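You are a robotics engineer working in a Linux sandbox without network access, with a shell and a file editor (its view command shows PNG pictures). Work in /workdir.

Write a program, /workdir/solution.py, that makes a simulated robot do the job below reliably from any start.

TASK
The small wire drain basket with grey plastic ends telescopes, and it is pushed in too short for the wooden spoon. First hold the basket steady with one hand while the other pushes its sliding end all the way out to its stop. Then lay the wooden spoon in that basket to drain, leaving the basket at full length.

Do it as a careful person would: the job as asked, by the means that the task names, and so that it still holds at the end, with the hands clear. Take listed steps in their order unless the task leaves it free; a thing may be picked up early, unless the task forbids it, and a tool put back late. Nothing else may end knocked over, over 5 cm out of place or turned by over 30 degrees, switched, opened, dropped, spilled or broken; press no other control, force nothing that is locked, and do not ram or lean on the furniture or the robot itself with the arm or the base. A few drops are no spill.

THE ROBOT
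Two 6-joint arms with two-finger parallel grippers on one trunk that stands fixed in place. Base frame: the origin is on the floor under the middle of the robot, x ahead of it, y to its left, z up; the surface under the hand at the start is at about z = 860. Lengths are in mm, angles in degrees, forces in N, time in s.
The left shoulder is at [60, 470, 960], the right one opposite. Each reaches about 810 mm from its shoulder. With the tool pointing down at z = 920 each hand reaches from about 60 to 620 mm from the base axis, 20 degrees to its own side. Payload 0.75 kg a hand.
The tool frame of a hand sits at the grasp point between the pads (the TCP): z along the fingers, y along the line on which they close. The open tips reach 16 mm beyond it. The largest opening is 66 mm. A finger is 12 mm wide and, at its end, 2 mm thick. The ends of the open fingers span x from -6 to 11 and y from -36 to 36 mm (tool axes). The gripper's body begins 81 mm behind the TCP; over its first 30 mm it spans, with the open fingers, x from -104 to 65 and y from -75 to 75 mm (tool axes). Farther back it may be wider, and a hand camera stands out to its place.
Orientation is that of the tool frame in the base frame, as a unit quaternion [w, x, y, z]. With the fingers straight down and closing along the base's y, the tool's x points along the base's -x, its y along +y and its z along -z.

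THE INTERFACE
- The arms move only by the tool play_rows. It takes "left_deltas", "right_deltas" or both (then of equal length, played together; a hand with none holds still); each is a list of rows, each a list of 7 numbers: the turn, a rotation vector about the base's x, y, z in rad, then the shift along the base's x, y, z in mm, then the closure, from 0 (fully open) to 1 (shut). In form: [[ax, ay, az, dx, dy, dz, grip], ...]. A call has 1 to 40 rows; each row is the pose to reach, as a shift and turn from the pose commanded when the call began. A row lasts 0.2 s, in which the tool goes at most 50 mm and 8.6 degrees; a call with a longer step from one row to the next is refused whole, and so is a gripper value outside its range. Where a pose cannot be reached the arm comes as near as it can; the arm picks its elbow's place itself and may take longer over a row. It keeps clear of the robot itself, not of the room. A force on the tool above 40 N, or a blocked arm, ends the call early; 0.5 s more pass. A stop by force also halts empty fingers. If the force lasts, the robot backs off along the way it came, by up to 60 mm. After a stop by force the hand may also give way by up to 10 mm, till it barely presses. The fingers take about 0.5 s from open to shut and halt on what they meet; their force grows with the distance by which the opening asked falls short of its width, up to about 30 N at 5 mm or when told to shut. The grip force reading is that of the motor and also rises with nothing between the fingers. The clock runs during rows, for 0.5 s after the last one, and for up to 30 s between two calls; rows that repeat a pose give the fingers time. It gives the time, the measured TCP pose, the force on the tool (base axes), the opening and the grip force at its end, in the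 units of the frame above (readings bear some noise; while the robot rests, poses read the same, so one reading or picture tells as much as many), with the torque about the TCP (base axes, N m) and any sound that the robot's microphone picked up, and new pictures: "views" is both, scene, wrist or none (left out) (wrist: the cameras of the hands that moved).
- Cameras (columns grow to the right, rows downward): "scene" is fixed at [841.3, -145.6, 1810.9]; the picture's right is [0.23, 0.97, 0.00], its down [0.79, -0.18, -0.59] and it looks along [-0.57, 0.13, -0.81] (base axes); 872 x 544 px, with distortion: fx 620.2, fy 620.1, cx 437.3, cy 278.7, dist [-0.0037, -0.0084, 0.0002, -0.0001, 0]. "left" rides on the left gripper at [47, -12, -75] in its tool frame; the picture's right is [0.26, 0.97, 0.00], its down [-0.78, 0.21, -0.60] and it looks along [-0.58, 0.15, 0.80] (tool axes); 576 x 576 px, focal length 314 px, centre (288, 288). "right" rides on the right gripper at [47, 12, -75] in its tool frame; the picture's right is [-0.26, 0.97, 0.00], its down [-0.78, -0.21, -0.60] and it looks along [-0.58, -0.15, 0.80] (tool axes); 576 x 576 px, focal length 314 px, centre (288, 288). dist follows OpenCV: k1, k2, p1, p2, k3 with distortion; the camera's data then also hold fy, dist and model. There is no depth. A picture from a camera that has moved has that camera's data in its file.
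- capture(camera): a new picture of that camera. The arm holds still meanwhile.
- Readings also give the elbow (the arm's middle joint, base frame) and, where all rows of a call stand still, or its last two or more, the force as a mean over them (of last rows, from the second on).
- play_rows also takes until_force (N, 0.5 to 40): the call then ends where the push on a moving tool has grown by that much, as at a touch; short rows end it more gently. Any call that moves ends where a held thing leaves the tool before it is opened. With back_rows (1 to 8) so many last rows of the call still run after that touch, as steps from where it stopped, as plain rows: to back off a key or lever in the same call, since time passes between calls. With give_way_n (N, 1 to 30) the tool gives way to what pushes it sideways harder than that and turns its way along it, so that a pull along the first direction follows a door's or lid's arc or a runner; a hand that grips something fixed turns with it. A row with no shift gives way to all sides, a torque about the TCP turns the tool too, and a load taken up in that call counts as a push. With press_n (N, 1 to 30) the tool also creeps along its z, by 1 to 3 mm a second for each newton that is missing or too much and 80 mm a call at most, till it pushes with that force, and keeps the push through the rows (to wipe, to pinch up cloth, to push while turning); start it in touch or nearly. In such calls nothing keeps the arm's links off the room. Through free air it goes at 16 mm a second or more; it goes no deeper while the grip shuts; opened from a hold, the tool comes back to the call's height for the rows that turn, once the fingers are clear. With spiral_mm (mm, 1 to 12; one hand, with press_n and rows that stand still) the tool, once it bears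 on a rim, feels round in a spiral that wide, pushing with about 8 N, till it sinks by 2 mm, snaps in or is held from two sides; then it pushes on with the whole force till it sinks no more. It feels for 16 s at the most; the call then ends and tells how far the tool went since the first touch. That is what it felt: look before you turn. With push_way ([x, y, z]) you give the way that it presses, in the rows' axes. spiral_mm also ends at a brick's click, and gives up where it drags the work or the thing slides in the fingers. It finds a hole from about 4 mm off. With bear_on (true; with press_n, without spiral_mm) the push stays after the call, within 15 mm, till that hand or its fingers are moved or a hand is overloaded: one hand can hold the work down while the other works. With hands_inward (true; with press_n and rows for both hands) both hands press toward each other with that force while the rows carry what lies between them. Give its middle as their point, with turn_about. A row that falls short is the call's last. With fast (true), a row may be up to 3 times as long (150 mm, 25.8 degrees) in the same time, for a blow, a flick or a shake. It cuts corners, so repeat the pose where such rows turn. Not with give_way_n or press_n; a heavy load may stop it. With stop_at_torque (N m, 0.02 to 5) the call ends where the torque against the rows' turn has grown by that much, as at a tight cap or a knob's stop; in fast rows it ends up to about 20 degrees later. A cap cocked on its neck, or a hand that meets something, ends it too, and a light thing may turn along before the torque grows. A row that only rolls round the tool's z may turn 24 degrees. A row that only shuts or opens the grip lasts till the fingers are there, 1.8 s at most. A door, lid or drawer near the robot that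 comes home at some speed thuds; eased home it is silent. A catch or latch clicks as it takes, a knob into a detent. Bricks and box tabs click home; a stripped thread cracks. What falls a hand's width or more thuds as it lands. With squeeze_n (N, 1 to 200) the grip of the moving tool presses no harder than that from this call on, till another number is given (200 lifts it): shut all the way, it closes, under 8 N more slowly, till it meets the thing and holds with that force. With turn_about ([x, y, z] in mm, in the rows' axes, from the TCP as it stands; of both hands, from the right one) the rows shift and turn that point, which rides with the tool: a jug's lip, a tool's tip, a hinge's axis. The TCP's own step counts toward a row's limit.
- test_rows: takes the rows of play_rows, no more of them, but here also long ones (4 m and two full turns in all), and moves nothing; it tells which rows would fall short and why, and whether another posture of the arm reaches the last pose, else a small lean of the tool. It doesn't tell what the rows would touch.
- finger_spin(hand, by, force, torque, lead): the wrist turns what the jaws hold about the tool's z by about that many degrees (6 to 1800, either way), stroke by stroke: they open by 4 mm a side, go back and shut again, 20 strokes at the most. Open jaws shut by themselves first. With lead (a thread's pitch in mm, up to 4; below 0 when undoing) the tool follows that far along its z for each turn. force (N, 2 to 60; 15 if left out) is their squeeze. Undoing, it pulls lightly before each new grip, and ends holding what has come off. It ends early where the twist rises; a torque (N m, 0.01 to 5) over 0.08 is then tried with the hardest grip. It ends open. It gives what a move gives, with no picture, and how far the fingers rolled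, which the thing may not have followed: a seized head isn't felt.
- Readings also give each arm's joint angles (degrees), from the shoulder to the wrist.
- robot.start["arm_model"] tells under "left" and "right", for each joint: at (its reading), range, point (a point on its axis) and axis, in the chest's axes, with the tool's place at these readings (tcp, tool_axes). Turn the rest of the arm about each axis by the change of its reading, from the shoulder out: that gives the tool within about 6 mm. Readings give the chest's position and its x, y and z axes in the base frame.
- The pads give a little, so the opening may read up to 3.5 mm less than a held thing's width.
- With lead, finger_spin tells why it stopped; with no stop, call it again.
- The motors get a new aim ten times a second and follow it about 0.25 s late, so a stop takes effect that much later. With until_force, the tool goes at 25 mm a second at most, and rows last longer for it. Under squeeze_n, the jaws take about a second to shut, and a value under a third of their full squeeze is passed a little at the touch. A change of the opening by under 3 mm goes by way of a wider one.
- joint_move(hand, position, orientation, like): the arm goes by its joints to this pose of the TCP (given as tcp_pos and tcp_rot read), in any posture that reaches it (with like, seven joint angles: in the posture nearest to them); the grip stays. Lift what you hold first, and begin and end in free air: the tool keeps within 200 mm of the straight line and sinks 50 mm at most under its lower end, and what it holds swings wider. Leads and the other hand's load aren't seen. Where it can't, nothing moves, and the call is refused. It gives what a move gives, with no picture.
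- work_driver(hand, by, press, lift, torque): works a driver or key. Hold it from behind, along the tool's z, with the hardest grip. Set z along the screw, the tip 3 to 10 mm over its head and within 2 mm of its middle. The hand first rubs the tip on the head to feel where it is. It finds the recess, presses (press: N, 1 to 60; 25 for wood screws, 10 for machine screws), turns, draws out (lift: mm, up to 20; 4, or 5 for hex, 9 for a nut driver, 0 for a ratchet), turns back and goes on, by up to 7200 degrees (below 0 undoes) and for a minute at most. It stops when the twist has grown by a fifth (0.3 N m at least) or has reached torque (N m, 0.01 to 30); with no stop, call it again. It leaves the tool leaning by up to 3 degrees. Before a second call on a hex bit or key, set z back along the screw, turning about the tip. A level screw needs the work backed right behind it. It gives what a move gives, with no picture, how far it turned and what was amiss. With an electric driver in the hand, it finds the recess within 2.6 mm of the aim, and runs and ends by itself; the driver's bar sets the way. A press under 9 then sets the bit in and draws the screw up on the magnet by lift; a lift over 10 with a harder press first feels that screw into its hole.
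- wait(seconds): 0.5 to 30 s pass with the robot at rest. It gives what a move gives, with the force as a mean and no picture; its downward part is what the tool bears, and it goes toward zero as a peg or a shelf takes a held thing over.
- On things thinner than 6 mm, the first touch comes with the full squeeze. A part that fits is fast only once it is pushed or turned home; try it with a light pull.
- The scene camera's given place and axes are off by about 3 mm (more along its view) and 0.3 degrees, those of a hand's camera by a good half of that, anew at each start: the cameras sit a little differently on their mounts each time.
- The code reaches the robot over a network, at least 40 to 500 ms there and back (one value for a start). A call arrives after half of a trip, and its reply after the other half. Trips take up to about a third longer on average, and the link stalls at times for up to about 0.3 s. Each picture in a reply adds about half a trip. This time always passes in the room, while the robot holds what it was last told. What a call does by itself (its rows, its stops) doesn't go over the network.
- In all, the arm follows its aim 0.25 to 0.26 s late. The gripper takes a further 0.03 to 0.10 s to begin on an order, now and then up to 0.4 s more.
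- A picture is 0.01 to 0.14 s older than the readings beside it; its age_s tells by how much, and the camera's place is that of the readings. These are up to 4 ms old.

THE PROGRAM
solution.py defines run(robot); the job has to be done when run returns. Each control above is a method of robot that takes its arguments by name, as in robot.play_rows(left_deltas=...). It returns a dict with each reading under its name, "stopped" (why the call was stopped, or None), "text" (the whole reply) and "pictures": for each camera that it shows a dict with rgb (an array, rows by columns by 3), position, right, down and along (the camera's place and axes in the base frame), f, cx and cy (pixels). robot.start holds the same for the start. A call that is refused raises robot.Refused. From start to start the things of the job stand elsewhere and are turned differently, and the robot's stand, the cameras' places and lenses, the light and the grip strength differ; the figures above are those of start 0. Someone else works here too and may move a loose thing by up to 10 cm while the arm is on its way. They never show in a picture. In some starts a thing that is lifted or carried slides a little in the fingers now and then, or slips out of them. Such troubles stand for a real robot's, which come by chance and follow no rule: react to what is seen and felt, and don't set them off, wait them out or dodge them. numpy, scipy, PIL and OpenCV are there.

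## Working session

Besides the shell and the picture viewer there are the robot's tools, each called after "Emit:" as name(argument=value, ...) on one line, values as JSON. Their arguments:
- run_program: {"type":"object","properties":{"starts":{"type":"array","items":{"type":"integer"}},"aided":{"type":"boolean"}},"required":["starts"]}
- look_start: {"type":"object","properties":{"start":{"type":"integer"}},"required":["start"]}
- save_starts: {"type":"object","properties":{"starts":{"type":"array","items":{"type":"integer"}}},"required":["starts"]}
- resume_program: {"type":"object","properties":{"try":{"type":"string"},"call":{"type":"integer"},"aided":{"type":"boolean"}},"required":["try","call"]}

Start 0 reads:
time: 0.0
left_tcp_pos: [294.7, 298.2, 1161.6]
left_tcp_rot: [-0.004, 0.0, 1.0, 0.003]
left_force: [0.4, 0.7, -0.9]
left_wrist_torque: [-0.01, -0.08, -0.01]
left_grip_width: 66.0
left_finger_force: 0.2
left_joint angles: [36.3, -9.6, 0.0, 81.1, -0.1, 109.1, 36.2]
left_elbow: [64.7, 465.7, 1264.7]
right_tcp_pos: [300.9, -469.9, 1158.3]
right_tcp_rot: [-0.002, -0.002, 1.0, -0.001]
right_force: [-0.5, 0.6, 1.1]
right_wrist_torque: [-0.04, 0.03, 0.02]
right_grip_width: 66.1
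right_finger_force: 0.1
right_joint angles: [0.1, -19.2, 0.0, 90.7, -0.1, 108.9, -0.1]
right_elbow: [18.4, -471.1, 1261.0]
chest position: [0.0, 0.1, 959.8]
chest axes: [[1.0, 0.0, 0.0], [0.0, 1.0, 0.0], [0.0, 0.0, 1.0]]
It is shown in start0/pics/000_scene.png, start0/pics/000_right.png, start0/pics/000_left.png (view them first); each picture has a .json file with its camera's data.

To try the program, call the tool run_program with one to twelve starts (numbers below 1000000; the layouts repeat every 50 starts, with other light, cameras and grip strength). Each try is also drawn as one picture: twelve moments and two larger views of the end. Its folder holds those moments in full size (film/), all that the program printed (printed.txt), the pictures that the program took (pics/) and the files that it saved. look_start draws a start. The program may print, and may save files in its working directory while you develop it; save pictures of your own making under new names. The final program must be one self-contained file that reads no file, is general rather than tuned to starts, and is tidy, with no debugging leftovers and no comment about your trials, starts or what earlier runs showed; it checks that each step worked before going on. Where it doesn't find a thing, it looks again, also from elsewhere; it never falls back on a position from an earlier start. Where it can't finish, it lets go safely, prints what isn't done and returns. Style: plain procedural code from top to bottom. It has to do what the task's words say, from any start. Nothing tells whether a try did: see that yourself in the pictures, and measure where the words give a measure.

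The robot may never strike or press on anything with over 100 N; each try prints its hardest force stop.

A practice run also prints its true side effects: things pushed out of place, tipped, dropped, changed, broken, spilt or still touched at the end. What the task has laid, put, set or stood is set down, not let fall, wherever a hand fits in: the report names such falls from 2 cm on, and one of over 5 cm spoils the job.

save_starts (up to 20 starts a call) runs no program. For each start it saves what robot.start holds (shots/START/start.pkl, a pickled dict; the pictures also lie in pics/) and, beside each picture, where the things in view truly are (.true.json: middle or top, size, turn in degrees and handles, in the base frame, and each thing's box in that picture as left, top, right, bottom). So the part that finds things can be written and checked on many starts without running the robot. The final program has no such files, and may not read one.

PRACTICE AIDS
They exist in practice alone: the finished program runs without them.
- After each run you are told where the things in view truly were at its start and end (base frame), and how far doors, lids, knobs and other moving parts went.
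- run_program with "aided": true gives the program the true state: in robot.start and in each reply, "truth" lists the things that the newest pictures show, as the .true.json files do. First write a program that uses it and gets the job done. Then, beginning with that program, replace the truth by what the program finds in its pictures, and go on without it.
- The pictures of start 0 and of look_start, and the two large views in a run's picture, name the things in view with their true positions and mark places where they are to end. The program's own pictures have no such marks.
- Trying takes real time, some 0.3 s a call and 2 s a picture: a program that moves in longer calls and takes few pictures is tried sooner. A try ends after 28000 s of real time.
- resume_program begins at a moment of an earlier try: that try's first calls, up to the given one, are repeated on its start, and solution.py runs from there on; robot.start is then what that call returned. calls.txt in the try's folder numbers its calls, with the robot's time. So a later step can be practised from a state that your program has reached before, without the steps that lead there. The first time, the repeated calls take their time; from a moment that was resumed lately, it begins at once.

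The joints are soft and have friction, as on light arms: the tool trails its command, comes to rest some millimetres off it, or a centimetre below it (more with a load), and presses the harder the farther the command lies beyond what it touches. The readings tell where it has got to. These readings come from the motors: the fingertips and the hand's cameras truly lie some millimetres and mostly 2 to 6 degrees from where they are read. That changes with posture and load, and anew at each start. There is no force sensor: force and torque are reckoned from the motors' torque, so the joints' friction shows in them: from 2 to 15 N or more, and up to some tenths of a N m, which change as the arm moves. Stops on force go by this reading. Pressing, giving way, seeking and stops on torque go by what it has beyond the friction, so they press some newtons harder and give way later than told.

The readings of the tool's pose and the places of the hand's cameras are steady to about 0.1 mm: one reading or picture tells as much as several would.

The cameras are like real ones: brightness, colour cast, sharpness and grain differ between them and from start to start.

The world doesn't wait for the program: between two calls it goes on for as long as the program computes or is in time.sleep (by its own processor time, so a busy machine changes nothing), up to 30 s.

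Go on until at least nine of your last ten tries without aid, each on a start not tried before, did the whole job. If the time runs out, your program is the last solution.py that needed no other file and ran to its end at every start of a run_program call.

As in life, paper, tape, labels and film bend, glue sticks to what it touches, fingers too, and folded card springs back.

```bash
cd /workdir; ls -laR . | head -50; cat start0/pics/*.json; nproc; free -g; python3 -c "import cv2, numpy, scipy; print(cv2.__version__, numpy.__version__, scipy.__version__)"; pip list 2>/dev/null
```

```text
.:
total 16
drwxr-xr-x  4 agent agent 4096 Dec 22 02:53 .
drwxr-xr-x 22 root  root  4096 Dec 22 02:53 ..
drwxr-xr-x  2 agent agent 4096 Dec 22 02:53 pics
drwxr-xr-x  3 agent agent 4096 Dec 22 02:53 start0

./pics:
total 8
drwxr-xr-x 2 agent agent 4096 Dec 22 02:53 .
drwxr-xr-x 4 agent agent 4096 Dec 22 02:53 ..

./start0:
total 12
drwxr-xr-x 3 agent agent 4096 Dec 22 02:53 .
drwxr-xr-x 4 agent agent 4096 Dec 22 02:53 ..
drwxr-xr-x 2 agent agent 4096 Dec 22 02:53 pics

./start0/pics:
total 1356
drwxr-xr-x 2 agent agent   4096 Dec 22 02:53 .
drwxr-xr-x 3 agent agent   4096 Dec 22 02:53 ..
-rw-r--r-- 1 agent agent    193 Jan  1  1970 000_left.json
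-rw-r--r-- 1 agent agent 369291 Jan  1  1970 000_left.png
-rw-r--r-- 1 agent agent    198 Jan  1  1970 000_right.json
-rw-r--r-- 1 agent agent 408517 Jan  1  1970 000_right.png
-rw-r--r-- 1 agent agent    273 Jan  1  1970 000_scene.json
-rw-r--r-- 1 agent agent 584465 Jan  1  1970 000_scene.png
{"position": [248.0, 284.8, 1237.3], "right": [-0.257, 0.9664, 0.009], "down": [0.7801, 0.2019, 0.5922], "along": [0.5705, 0.1593, -0.8057], "f": 314.2, "cx": 288.0, "cy": 288.0, "age_s": 0.05}{"position": [253.6, -457.6, 1234.1], "right": [0.2525, 0.9676, -0.002], "down": [0.7804, -0.2024, 0.5917], "along": [0.5721, -0.1508, -0.8062], "f": 314.2, "cx": 288.0, "cy": 288.0, "age_s": 0.022}{"position": [841.3, -145.6, 1810.9], "right": [0.2281, 0.9736, 0.0], "down": [0.7894, -0.185, -0.5854], "along": [-0.57, 0.1336, -0.8107], "f": 620.2, "cx": 437.3, "cy": 278.7, "fy": 620.1, "dist": [-0.0037, -0.0084, 0.0002, -0.0001, 0], "model": "radial", "age_s": 0.089}2
               total        used        free      shared  buff/cache   available
Mem:               3           0           3           0           0           3
Swap:              0           0           0
4.12.0 2.3.5 1.16.1
```

View /workdir/start0/pics/000_scene.png

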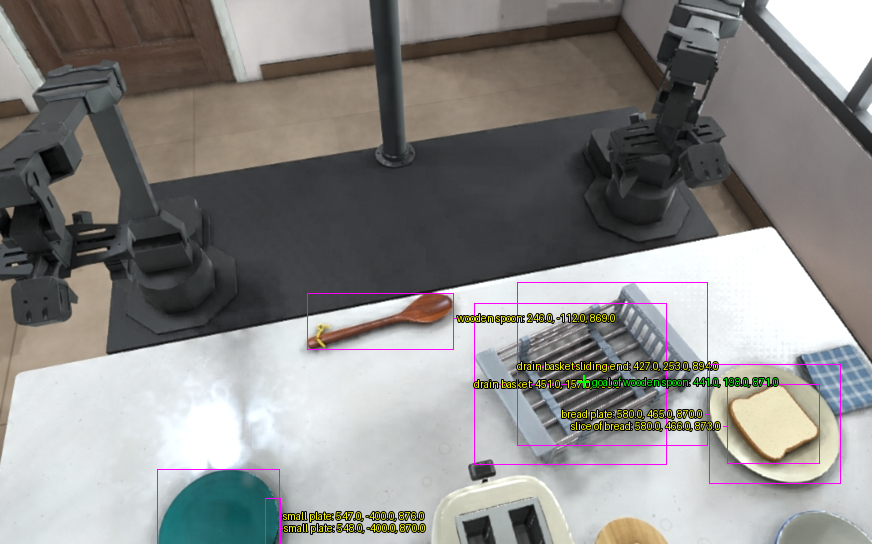

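View /workdir/start0/pics/000_left.png

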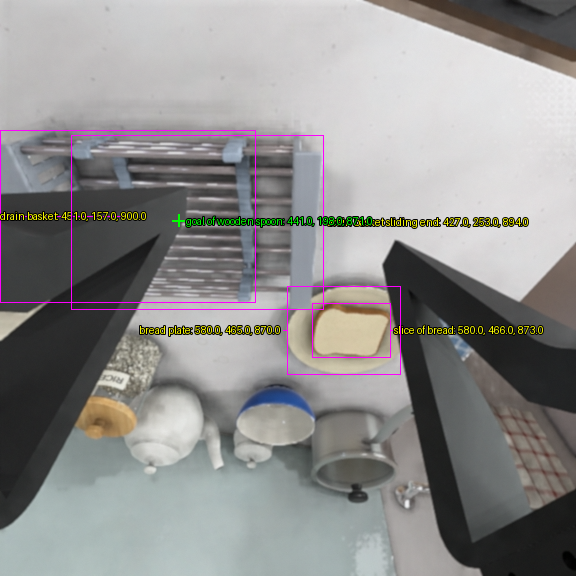

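View /workdir/start0/pics/000_right.png

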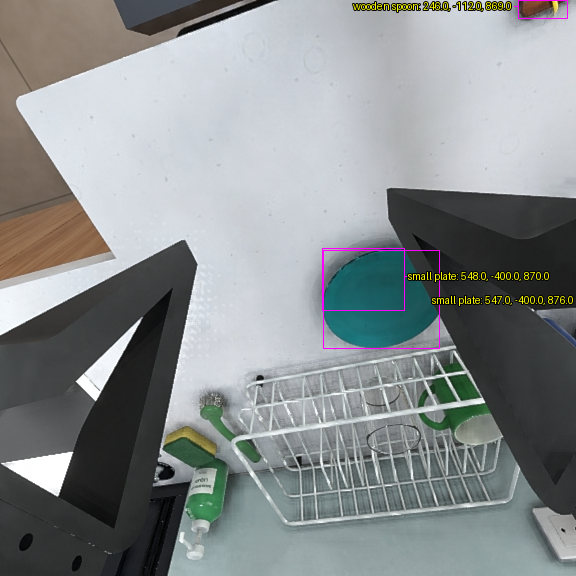

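Emit:
save_starts(starts=[0,1,2,3,4,5,6,7,8,9,10,11,12,13,14,15,16,17,18,19])

```text
shots/0: start.pkl, pics/000_scene.true.json, pics/000_right.true.json, pics/000_left.true.json
shots/1: start.pkl, pics/000_scene.true.json, pics/000_right.true.json, pics/000_left.true.json
shots/2: start.pkl, pics/000_scene.true.json, pics/000_right.true.json, pics/000_left.true.json
shots/3: start.pkl, pics/000_scene.true.json, pics/000_right.true.json, pics/000_left.true.json
shots/4: start.pkl, pics/000_scene.true.json, pics/000_right.true.json, pics/000_left.true.json
shots/5: start.pkl, pics/000_scene.true.json, pics/000_right.true.json, pics/000_left.true.json
shots/6: start.pkl, pics/000_scene.true.json, pics/000_right.true.json, pics/000_left.true.json
shots/7: start.pkl, pics/000_scene.true.json, pics/000_right.true.json, pics/000_left.true.json
shots/8: start.pkl, pics/000_scene.true.json, pics/000_right.true.json, pics/000_left.true.json
shots/9: start.pkl, pics/000_scene.true.json, pics/000_right.true.json, pics/000_left.true.json
shots/10: start.pkl, pics/000_scene.true.json, pics/000_right.true.json, pics/000_left.true.json
shots/11: start.pkl, pics/000_scene.true.json, pics/000_right.true.json, pics/000_left.true.json
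shots/12: start.pkl, pics/000_scene.true.json, pics/000_right.true.json, pics/000_left.true.json
shots/13: start.pkl, pics/000_scene.true.json, pics/000_right.true.json, pics/000_left.true.json
shots/14: start.pkl, pics/000_scene.true.json, pics/000_right.true.json, pics/000_left.true.json
shots/15: start.pkl, pics/000_scene.true.json, pics/000_right.true.json, pics/000_left.true.json
shots/16: start.pkl, pics/000_scene.true.json, pics/000_right.true.json, pics/000_left.true.json
shots/17: start.pkl, pics/000_scene.true.json, pics/000_right.true.json, pics/000_left.true.json
shots/18: start.pkl, pics/000_scene.true.json, pics/000_right.true.json, pics/000_left.true.json
shots/19: start.pkl, pics/000_scene.true.json, pics/000_right.true.json, pics/000_left.true.json
```

```bash
cd /workdir; ls -R shots/0; cat shots/0/pics/000_scene.true.json; python3 -c "
import pickle
s=pickle.load(open('shots/0/start.pkl','rb'))
for k,v in s.items():
    if k=='pictures':
        for c,p in v.items(): print(c,{a:(b if a!='rgb' else b.shape) for a,b in p.items()})
    else: print(k,repr(v))
"
```

```text
shots/0:
pics
start.pkl

shots/0/pics:
000_left.json
000_left.png
000_left.true.json
000_right.json
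000_right.png
000_right.true.json
000_scene.json
000_scene.png
000_scene.true.json
{"time_s": 0.0, "things": [{"name": "drain basket", "centre": [451.0, 157.0, 900.0], "size": [242.0, 188.0, 81.0], "yaw": 104.0, "tilt": 0, "foot_top_z": [860.0, 941.0], "box": [474, 303, 666, 464]}, {"name": "drain basket sliding end", "centre": [427.0, 253.0, 894.0], "handles": [[407.0, 336.0, 938.0]], "moves": "slides", "axis": [-0.24, 0.97, 0.0], "now": -0.0, "shut_open": [0.0, 110.0], "box": [517, 282, 707, 445]}, {"name": "wooden spoon", "centre": [246.0, -112.0, 869.0], "size": [268.0, 66.0, 19.0], "yaw": -85.0, "tilt": 0, "foot_top_z": [860.0, 879.0], "box": [307, 293, 453, 349]}, {"name": "drain basket", "top": [441.0, 198.0, 871.0], "size": [220.0, 132.0], "yaw": 104.0}, {"name": "small plate", "centre": [547.0, -400.0, 876.0], "size": [170.0, 167.0, 20.0], "yaw": -160.0, "tilt": 0, "foot_top_z": [866.0, 886.0], "box": [157, 469, 279, 559]}, {"name": "small plate", "centre": [548.0, -400.0, 870.0], "size": [170.0, 167.0, 20.0], "yaw": 180.0, "tilt": 0, "foot_top_z": [860.0, 880.0], "box": [265, 498, 280, 559]}, {"name": "slice of bread", "centre": [580.0, 466.0, 873.0], "corners": [[538.0, 412.0, 870.0], [635.0, 426.0, 873.0], [613.0, 526.0, 877.0], [526.0, 508.0, 869.0]], "top_z": 879.0, "box": [727, 384, 819, 463]}, {"name": "bread plate", "centre": [580.0, 465.0, 870.0], "size": [200.0, 197.0, 20.0], "yaw": 180.0, "tilt": 0, "foot_top_z": [860.0, 880.0], "box": [709, 364, 840, 483]}]}stopped None
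text 'time: 0.0\nleft_tcp_pos: [294.7, 298.2, 1161.6]\nleft_tcp_rot: [-0.004, 0.0, 1.0, 0.003]\nleft_force: [0.4, 0.7, -0.9]\nleft_wrist_torque: [-0.01, -0.08, -0.01]\nleft_grip_width: 66.0\nleft_finger_force: 0.2\nleft_joint angles: [36.3, -9.6, 0.0, 81.1, -0.1, 109.1, 36.2]\nleft_elbow: [64.7, 465.7, 1264.7]\nright_tcp_pos: [300.9, -469.9, 1158.3]\nright_tcp_rot: [-0.002, -0.002, 1.0, -0.001]\nright_force: [-0.5, 0.6, 1.1]\nright_wrist_torque: [-0.04, 0.03, 0.02]\nright_grip_width: 66.1\nright_finger_force: 0.1\nright_joint angles: [0.1, -19.2, 0.0, 90.7, -0.1, 108.9, -0.1]\nright_elbow: [18.4, -471.1, 1261.0]\nchest position: [0.0, 0.1, 959.8]\nchest axes: [[1.0, 0.0, 0.0], [0.0, 1.0, 0.0], [0.0, 0.0, 1.0]]'
time 0.0
left_tcp_pos [294.7, 298.2, 1161.6]
left_tcp_rot [-0.004, 0.0, 1.0, 0.003]
left_force [0.4, 0.7, -0.9]
left_wrist_torque [-0.01, -0.08, -0.01]
left_grip_width 66.0
left_finger_force 0.2
left_joint angles [36.3, -9.6, 0.0, 81.1, -0.1, 109.1, 36.2]
left_elbow [64.7, 465.7, 1264.7]
right_tcp_pos [300.9, -469.9, 1158.3]
right_tcp_rot [-0.002, -0.002, 1.0, -0.001]
right_force [-0.5, 0.6, 1.1]
right_wrist_torque [-0.04, 0.03, 0.02]
right_grip_width 66.1
right_finger_force 0.1
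right_joint angles [0.1, -19.2, 0.0, 90.7, -0.1, 108.9, -0.1]
right_elbow [18.4, -471.1, 1261.0]
chest position [0.0, 0.1, 959.8]
chest axes [[1.0, 0.0, 0.0], [0.0, 1.0, 0.0], [0.0, 0.0, 1.0]]
scene {'position': array([ 841.3, -145.6, 1810.9]), 'right': array([0.2281, 0.9736, 0.    ]), 'down': array([ 0.7894, -0.185 , -0.5854]), 'along': array([-0.57  ,  0.1336, -0.8107]), 'f': 620.2, 'cx': 437.3, 'cy': 278.7, 'fy': 620.1, 'dist': array([-0.0037, -0.0084,  0.0002, -0.0001,  0.    ]), 'model': 'radial', 'age_s': 0.089, 'rgb': (544, 872, 3)}
right {'position': array([ 253.6, -457.6, 1234.1]), 'right': array([ 0.2525,  0.9676, -0.002 ]), 'down': array([ 0.7804, -0.2024,  0.5917]), 'along': array([ 0.5721, -0.1508, -0.8062]), 'f': 314.2, 'cx': 288.0, 'cy': 288.0, 'age_s': 0.022, 'rgb': (576, 576, 3)}
left {'position': array([ 248. ,  284.8, 1237.3]), 'right': array([-0.257 ,  0.9664,  0.009 ]), 'down': array([0.7801, 0.2019, 0.5922]), 'along': array([ 0.5705,  0.1593, -0.8057]), 'f': 314.2, 'cx': 288.0, 'cy': 288.0, 'age_s': 0.05, 'rgb': (576, 576, 3)}
arm_model {'left': {'at': [36.27, -9.64, 0.0, 81.08, -0.05, 109.13, 36.2], 'range': [[-175.0, 175.0], [-104.0, 70.0], [0.0, 0.0], [2.0, 178.0], [-175.0, 175.0], [-105.0, 126.0], [-175.0, 175.0]], 'point': [[60.0, 470.0, -48.0], [60.0, 470.0, 0.0], [60.0, 470.0, 0.0], [66.8, 465.0, 305.7], [219.7, 352.8, 369.4], [296.1, 296.7, 401.2], [295.3, 297.4, 296.5]], 'axis': [[0.0, 0.0, -1.0], [0.5916, 0.8063, 0.0], [0.0, 0.0, 0.0], [0.5916, 0.8063, 0.0], [-0.7643, 0.5608, -0.3183], [0.5913, 0.8064, 0.0009], [0.0075, -0.0066, 1.0]], 'slides': [False, False, False, False, False, False, False], 'tcp': [294.7, 298.1, 201.5], 'tool_axes': [[-1.0, 0.0001, 0.0067], [0.0002, 1.0, 0.0066], [-0.0067, 0.0066, -1.0]]}, 'right': {'at': [0.08, -19.19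, 0.0, 90.71, -0.07, 108.87, -0.15], 'range': [[-175.0, 175.0], [-104.0, 70.0], [0.0, 0.0], [2.0, 178.0], [-175.0, 175.0], [-105.0, 126.0], [-175.0, 175.0]], 'point': [[60.0, -470.0, -48.1], [60.0, -470.0, 0.0], [60.0, -470.0, 0.0], [17.6, -470.1, 302.9], [207.3, -469.8, 366.3], [302.1, -469.7, 398.0], [301.4, -469.8, 293.3]], 'axis': [[0.0, 0.0, 1.0], [-0.0013, 1.0, 0.0], [0.0, 0.0, 0.0], [-0.0013, 1.0, 0.0], [0.9484, 0.0013, 0.317], [-0.001, 1.0, -0.0011], [-0.0068, -0.0011, -1.0]], 'slides': [False, False, False, False, False, False, False], 'tcp': [300.9, -469.9, 198.3], 'tool_axes': [[-1.0, -0.0028, 0.006], [-0.0028, 1.0, -0.0011], [-0.006, -0.0011, -1.0]]}}
```

```bash
cd /workdir; mkdir -p dev; cat > dev/montage.py <<'E'
import pickle,sys,cv2,numpy as np
ids=[int(a) for a in sys.argv[2:]]
ims=[]
for i in ids:
    s=pickle.load(open(f'shots/{i}/start.pkl','rb'))
    im=np.ascontiguousarray(np.array(s['pictures']['scene']['rgb'],np.uint8)[:,:,::-1])
    cv2.putText(im,str(i),(10,30),0,1,(0,0,255),2)
    ims.append(im)
rows=[np.hstack(ims[i:i+2]) for i in range(0,len(ims),2)]
cv2.imwrite(sys.argv[1],np.vstack(rows))
E
python3 dev/montage.py dev/m0.png 0 1 2 3 4 5; python3 dev/montage.py dev/m1.png 6 7 8 9 10 11; python3 dev/montage.py dev/m2.png 12 13 14 15 16 17
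```

```text
(no output)
```

View /workdir/dev/m0.png

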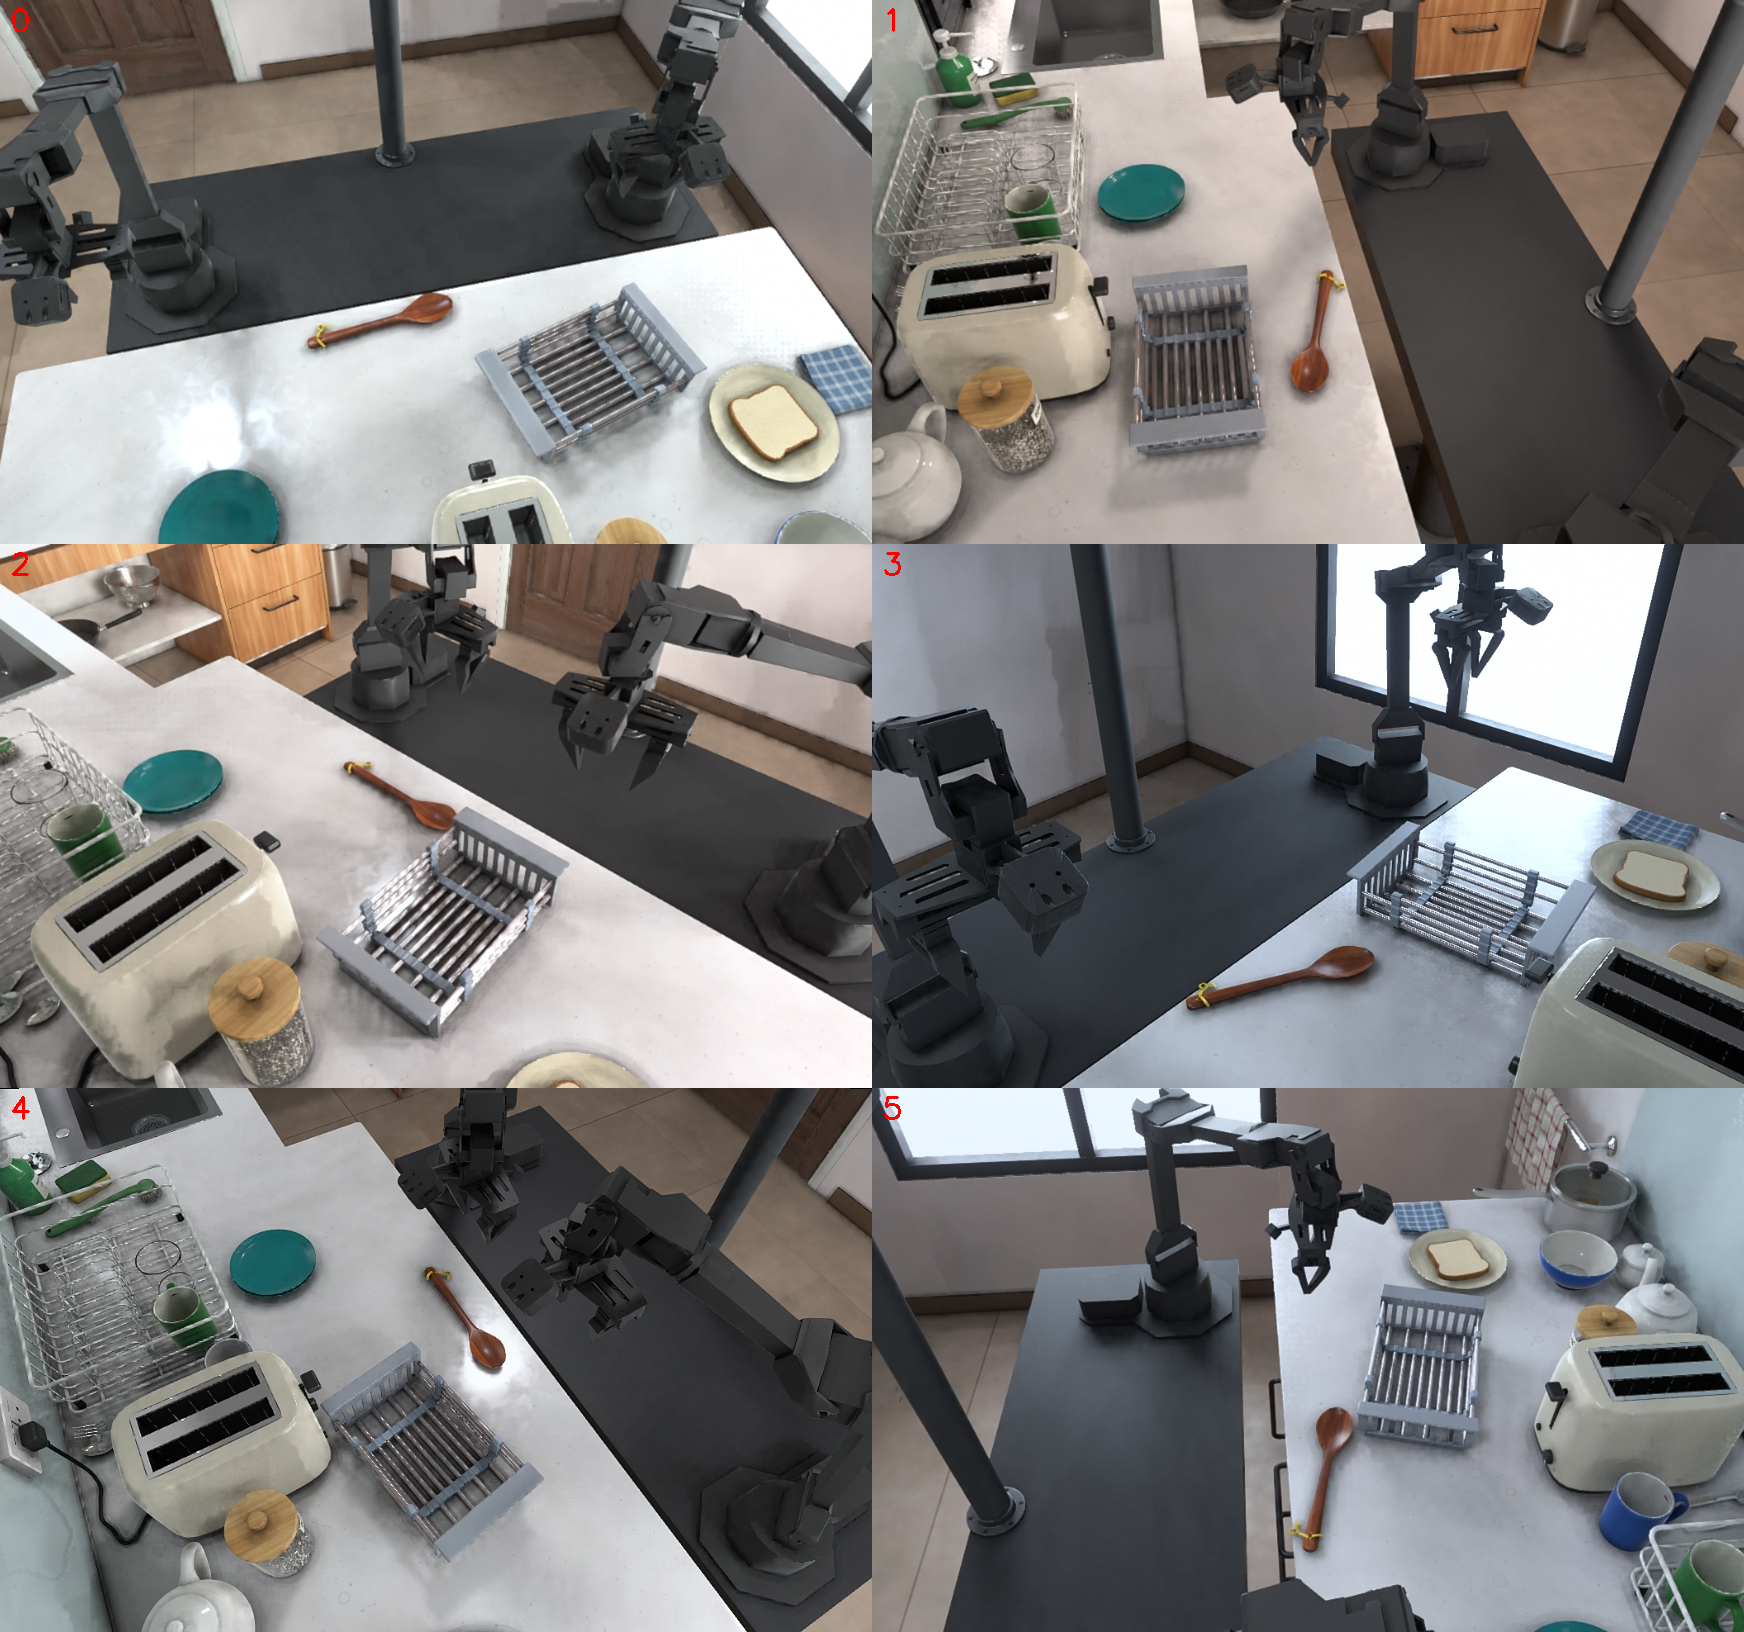

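View /workdir/dev/m1.png

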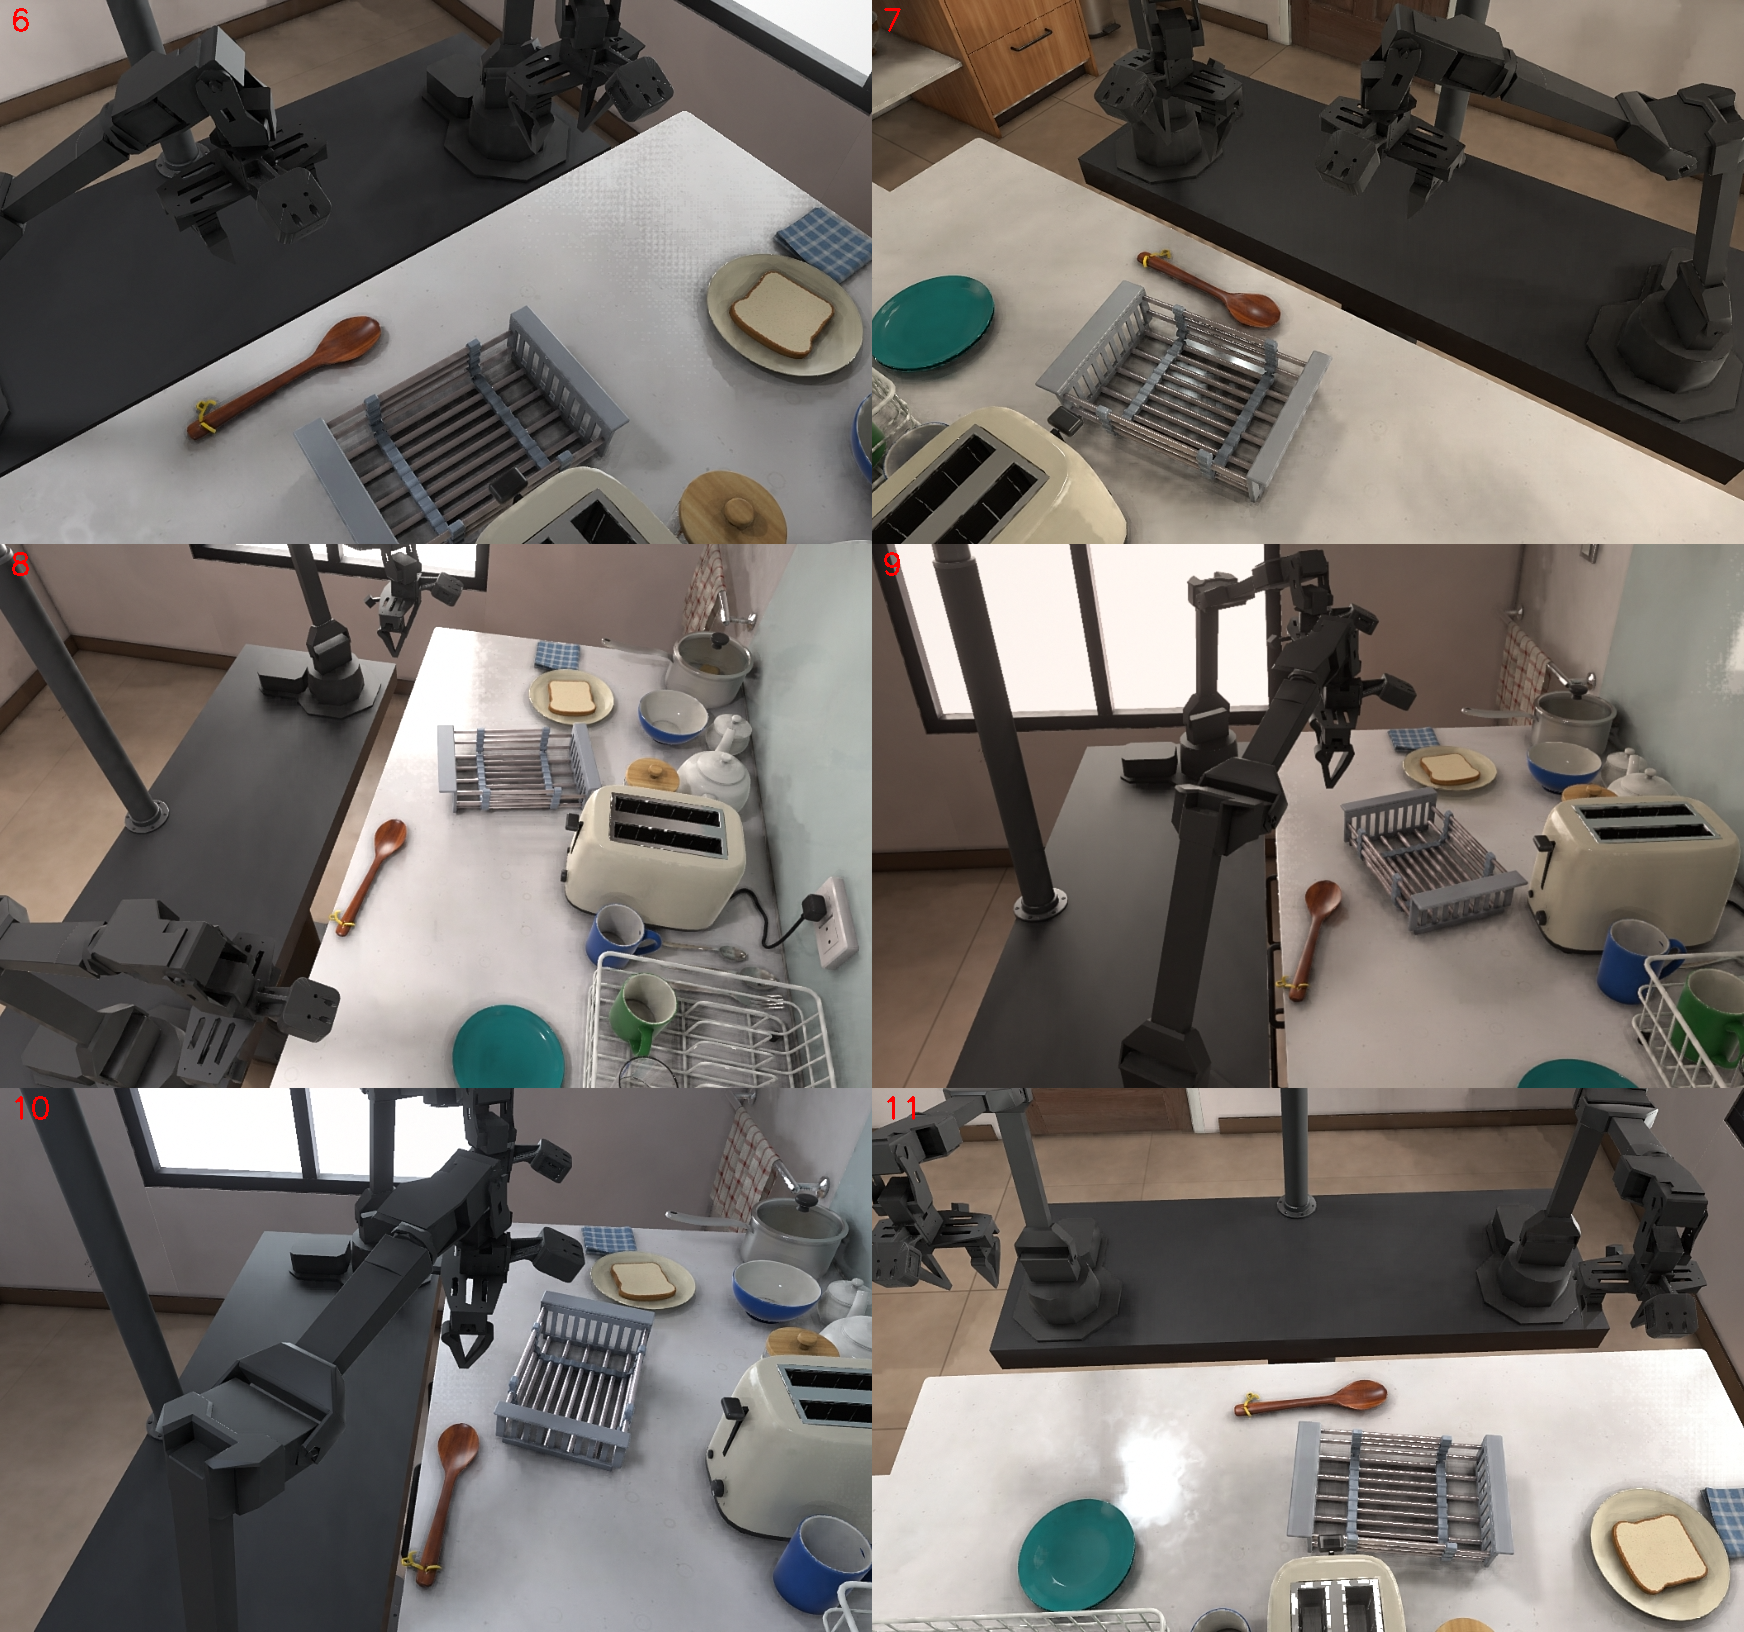

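Emit:
save_starts(starts=[20,21,22,23,24,25,26,27,28,29,30,31,32,33,34,35,36,37,38,39])

```text
shots/20: start.pkl, pics/000_scene.true.json, pics/000_right.true.json, pics/000_left.true.json
shots/21: start.pkl, pics/000_scene.true.json, pics/000_right.true.json, pics/000_left.true.json
shots/22: start.pkl, pics/000_scene.true.json, pics/000_right.true.json, pics/000_left.true.json
shots/23: start.pkl, pics/000_scene.true.json, pics/000_right.true.json, pics/000_left.true.json
shots/24: start.pkl, pics/000_scene.true.json, pics/000_right.true.json, pics/000_left.true.json
shots/25: start.pkl, pics/000_scene.true.json, pics/000_right.true.json, pics/000_left.true.json
shots/26: start.pkl, pics/000_scene.true.json, pics/000_right.true.json, pics/000_left.true.json
shots/27: start.pkl, pics/000_scene.true.json, pics/000_right.true.json, pics/000_left.true.json
shots/28: start.pkl, pics/000_scene.true.json, pics/000_right.true.json, pics/000_left.true.json
shots/29: start.pkl, pics/000_scene.true.json, pics/000_right.true.json, pics/000_left.true.json
shots/30: start.pkl, pics/000_scene.true.json, pics/000_right.true.json, pics/000_left.true.json
shots/31: start.pkl, pics/000_scene.true.json, pics/000_right.true.json, pics/000_left.true.json
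shots/32: start.pkl, pics/000_scene.true.json, pics/000_right.true.json, pics/000_left.true.json
shots/33: start.pkl, pics/000_scene.true.json, pics/000_right.true.json, pics/000_left.true.json
shots/34: start.pkl, pics/000_scene.true.json, pics/000_right.true.json, pics/000_left.true.json
shots/35: start.pkl, pics/000_scene.true.json, pics/000_right.true.json, pics/000_left.true.json
shots/36: start.pkl, pics/000_scene.true.json, pics/000_right.true.json, pics/000_left.true.json
shots/37: start.pkl, pics/000_scene.true.json, pics/000_right.true.json, pics/000_left.true.json
shots/38: start.pkl, pics/000_scene.true.json, pics/000_right.true.json, pics/000_left.true.json
shots/39: start.pkl, pics/000_scene.true.json, pics/000_right.true.json, pics/000_left.true.json
```

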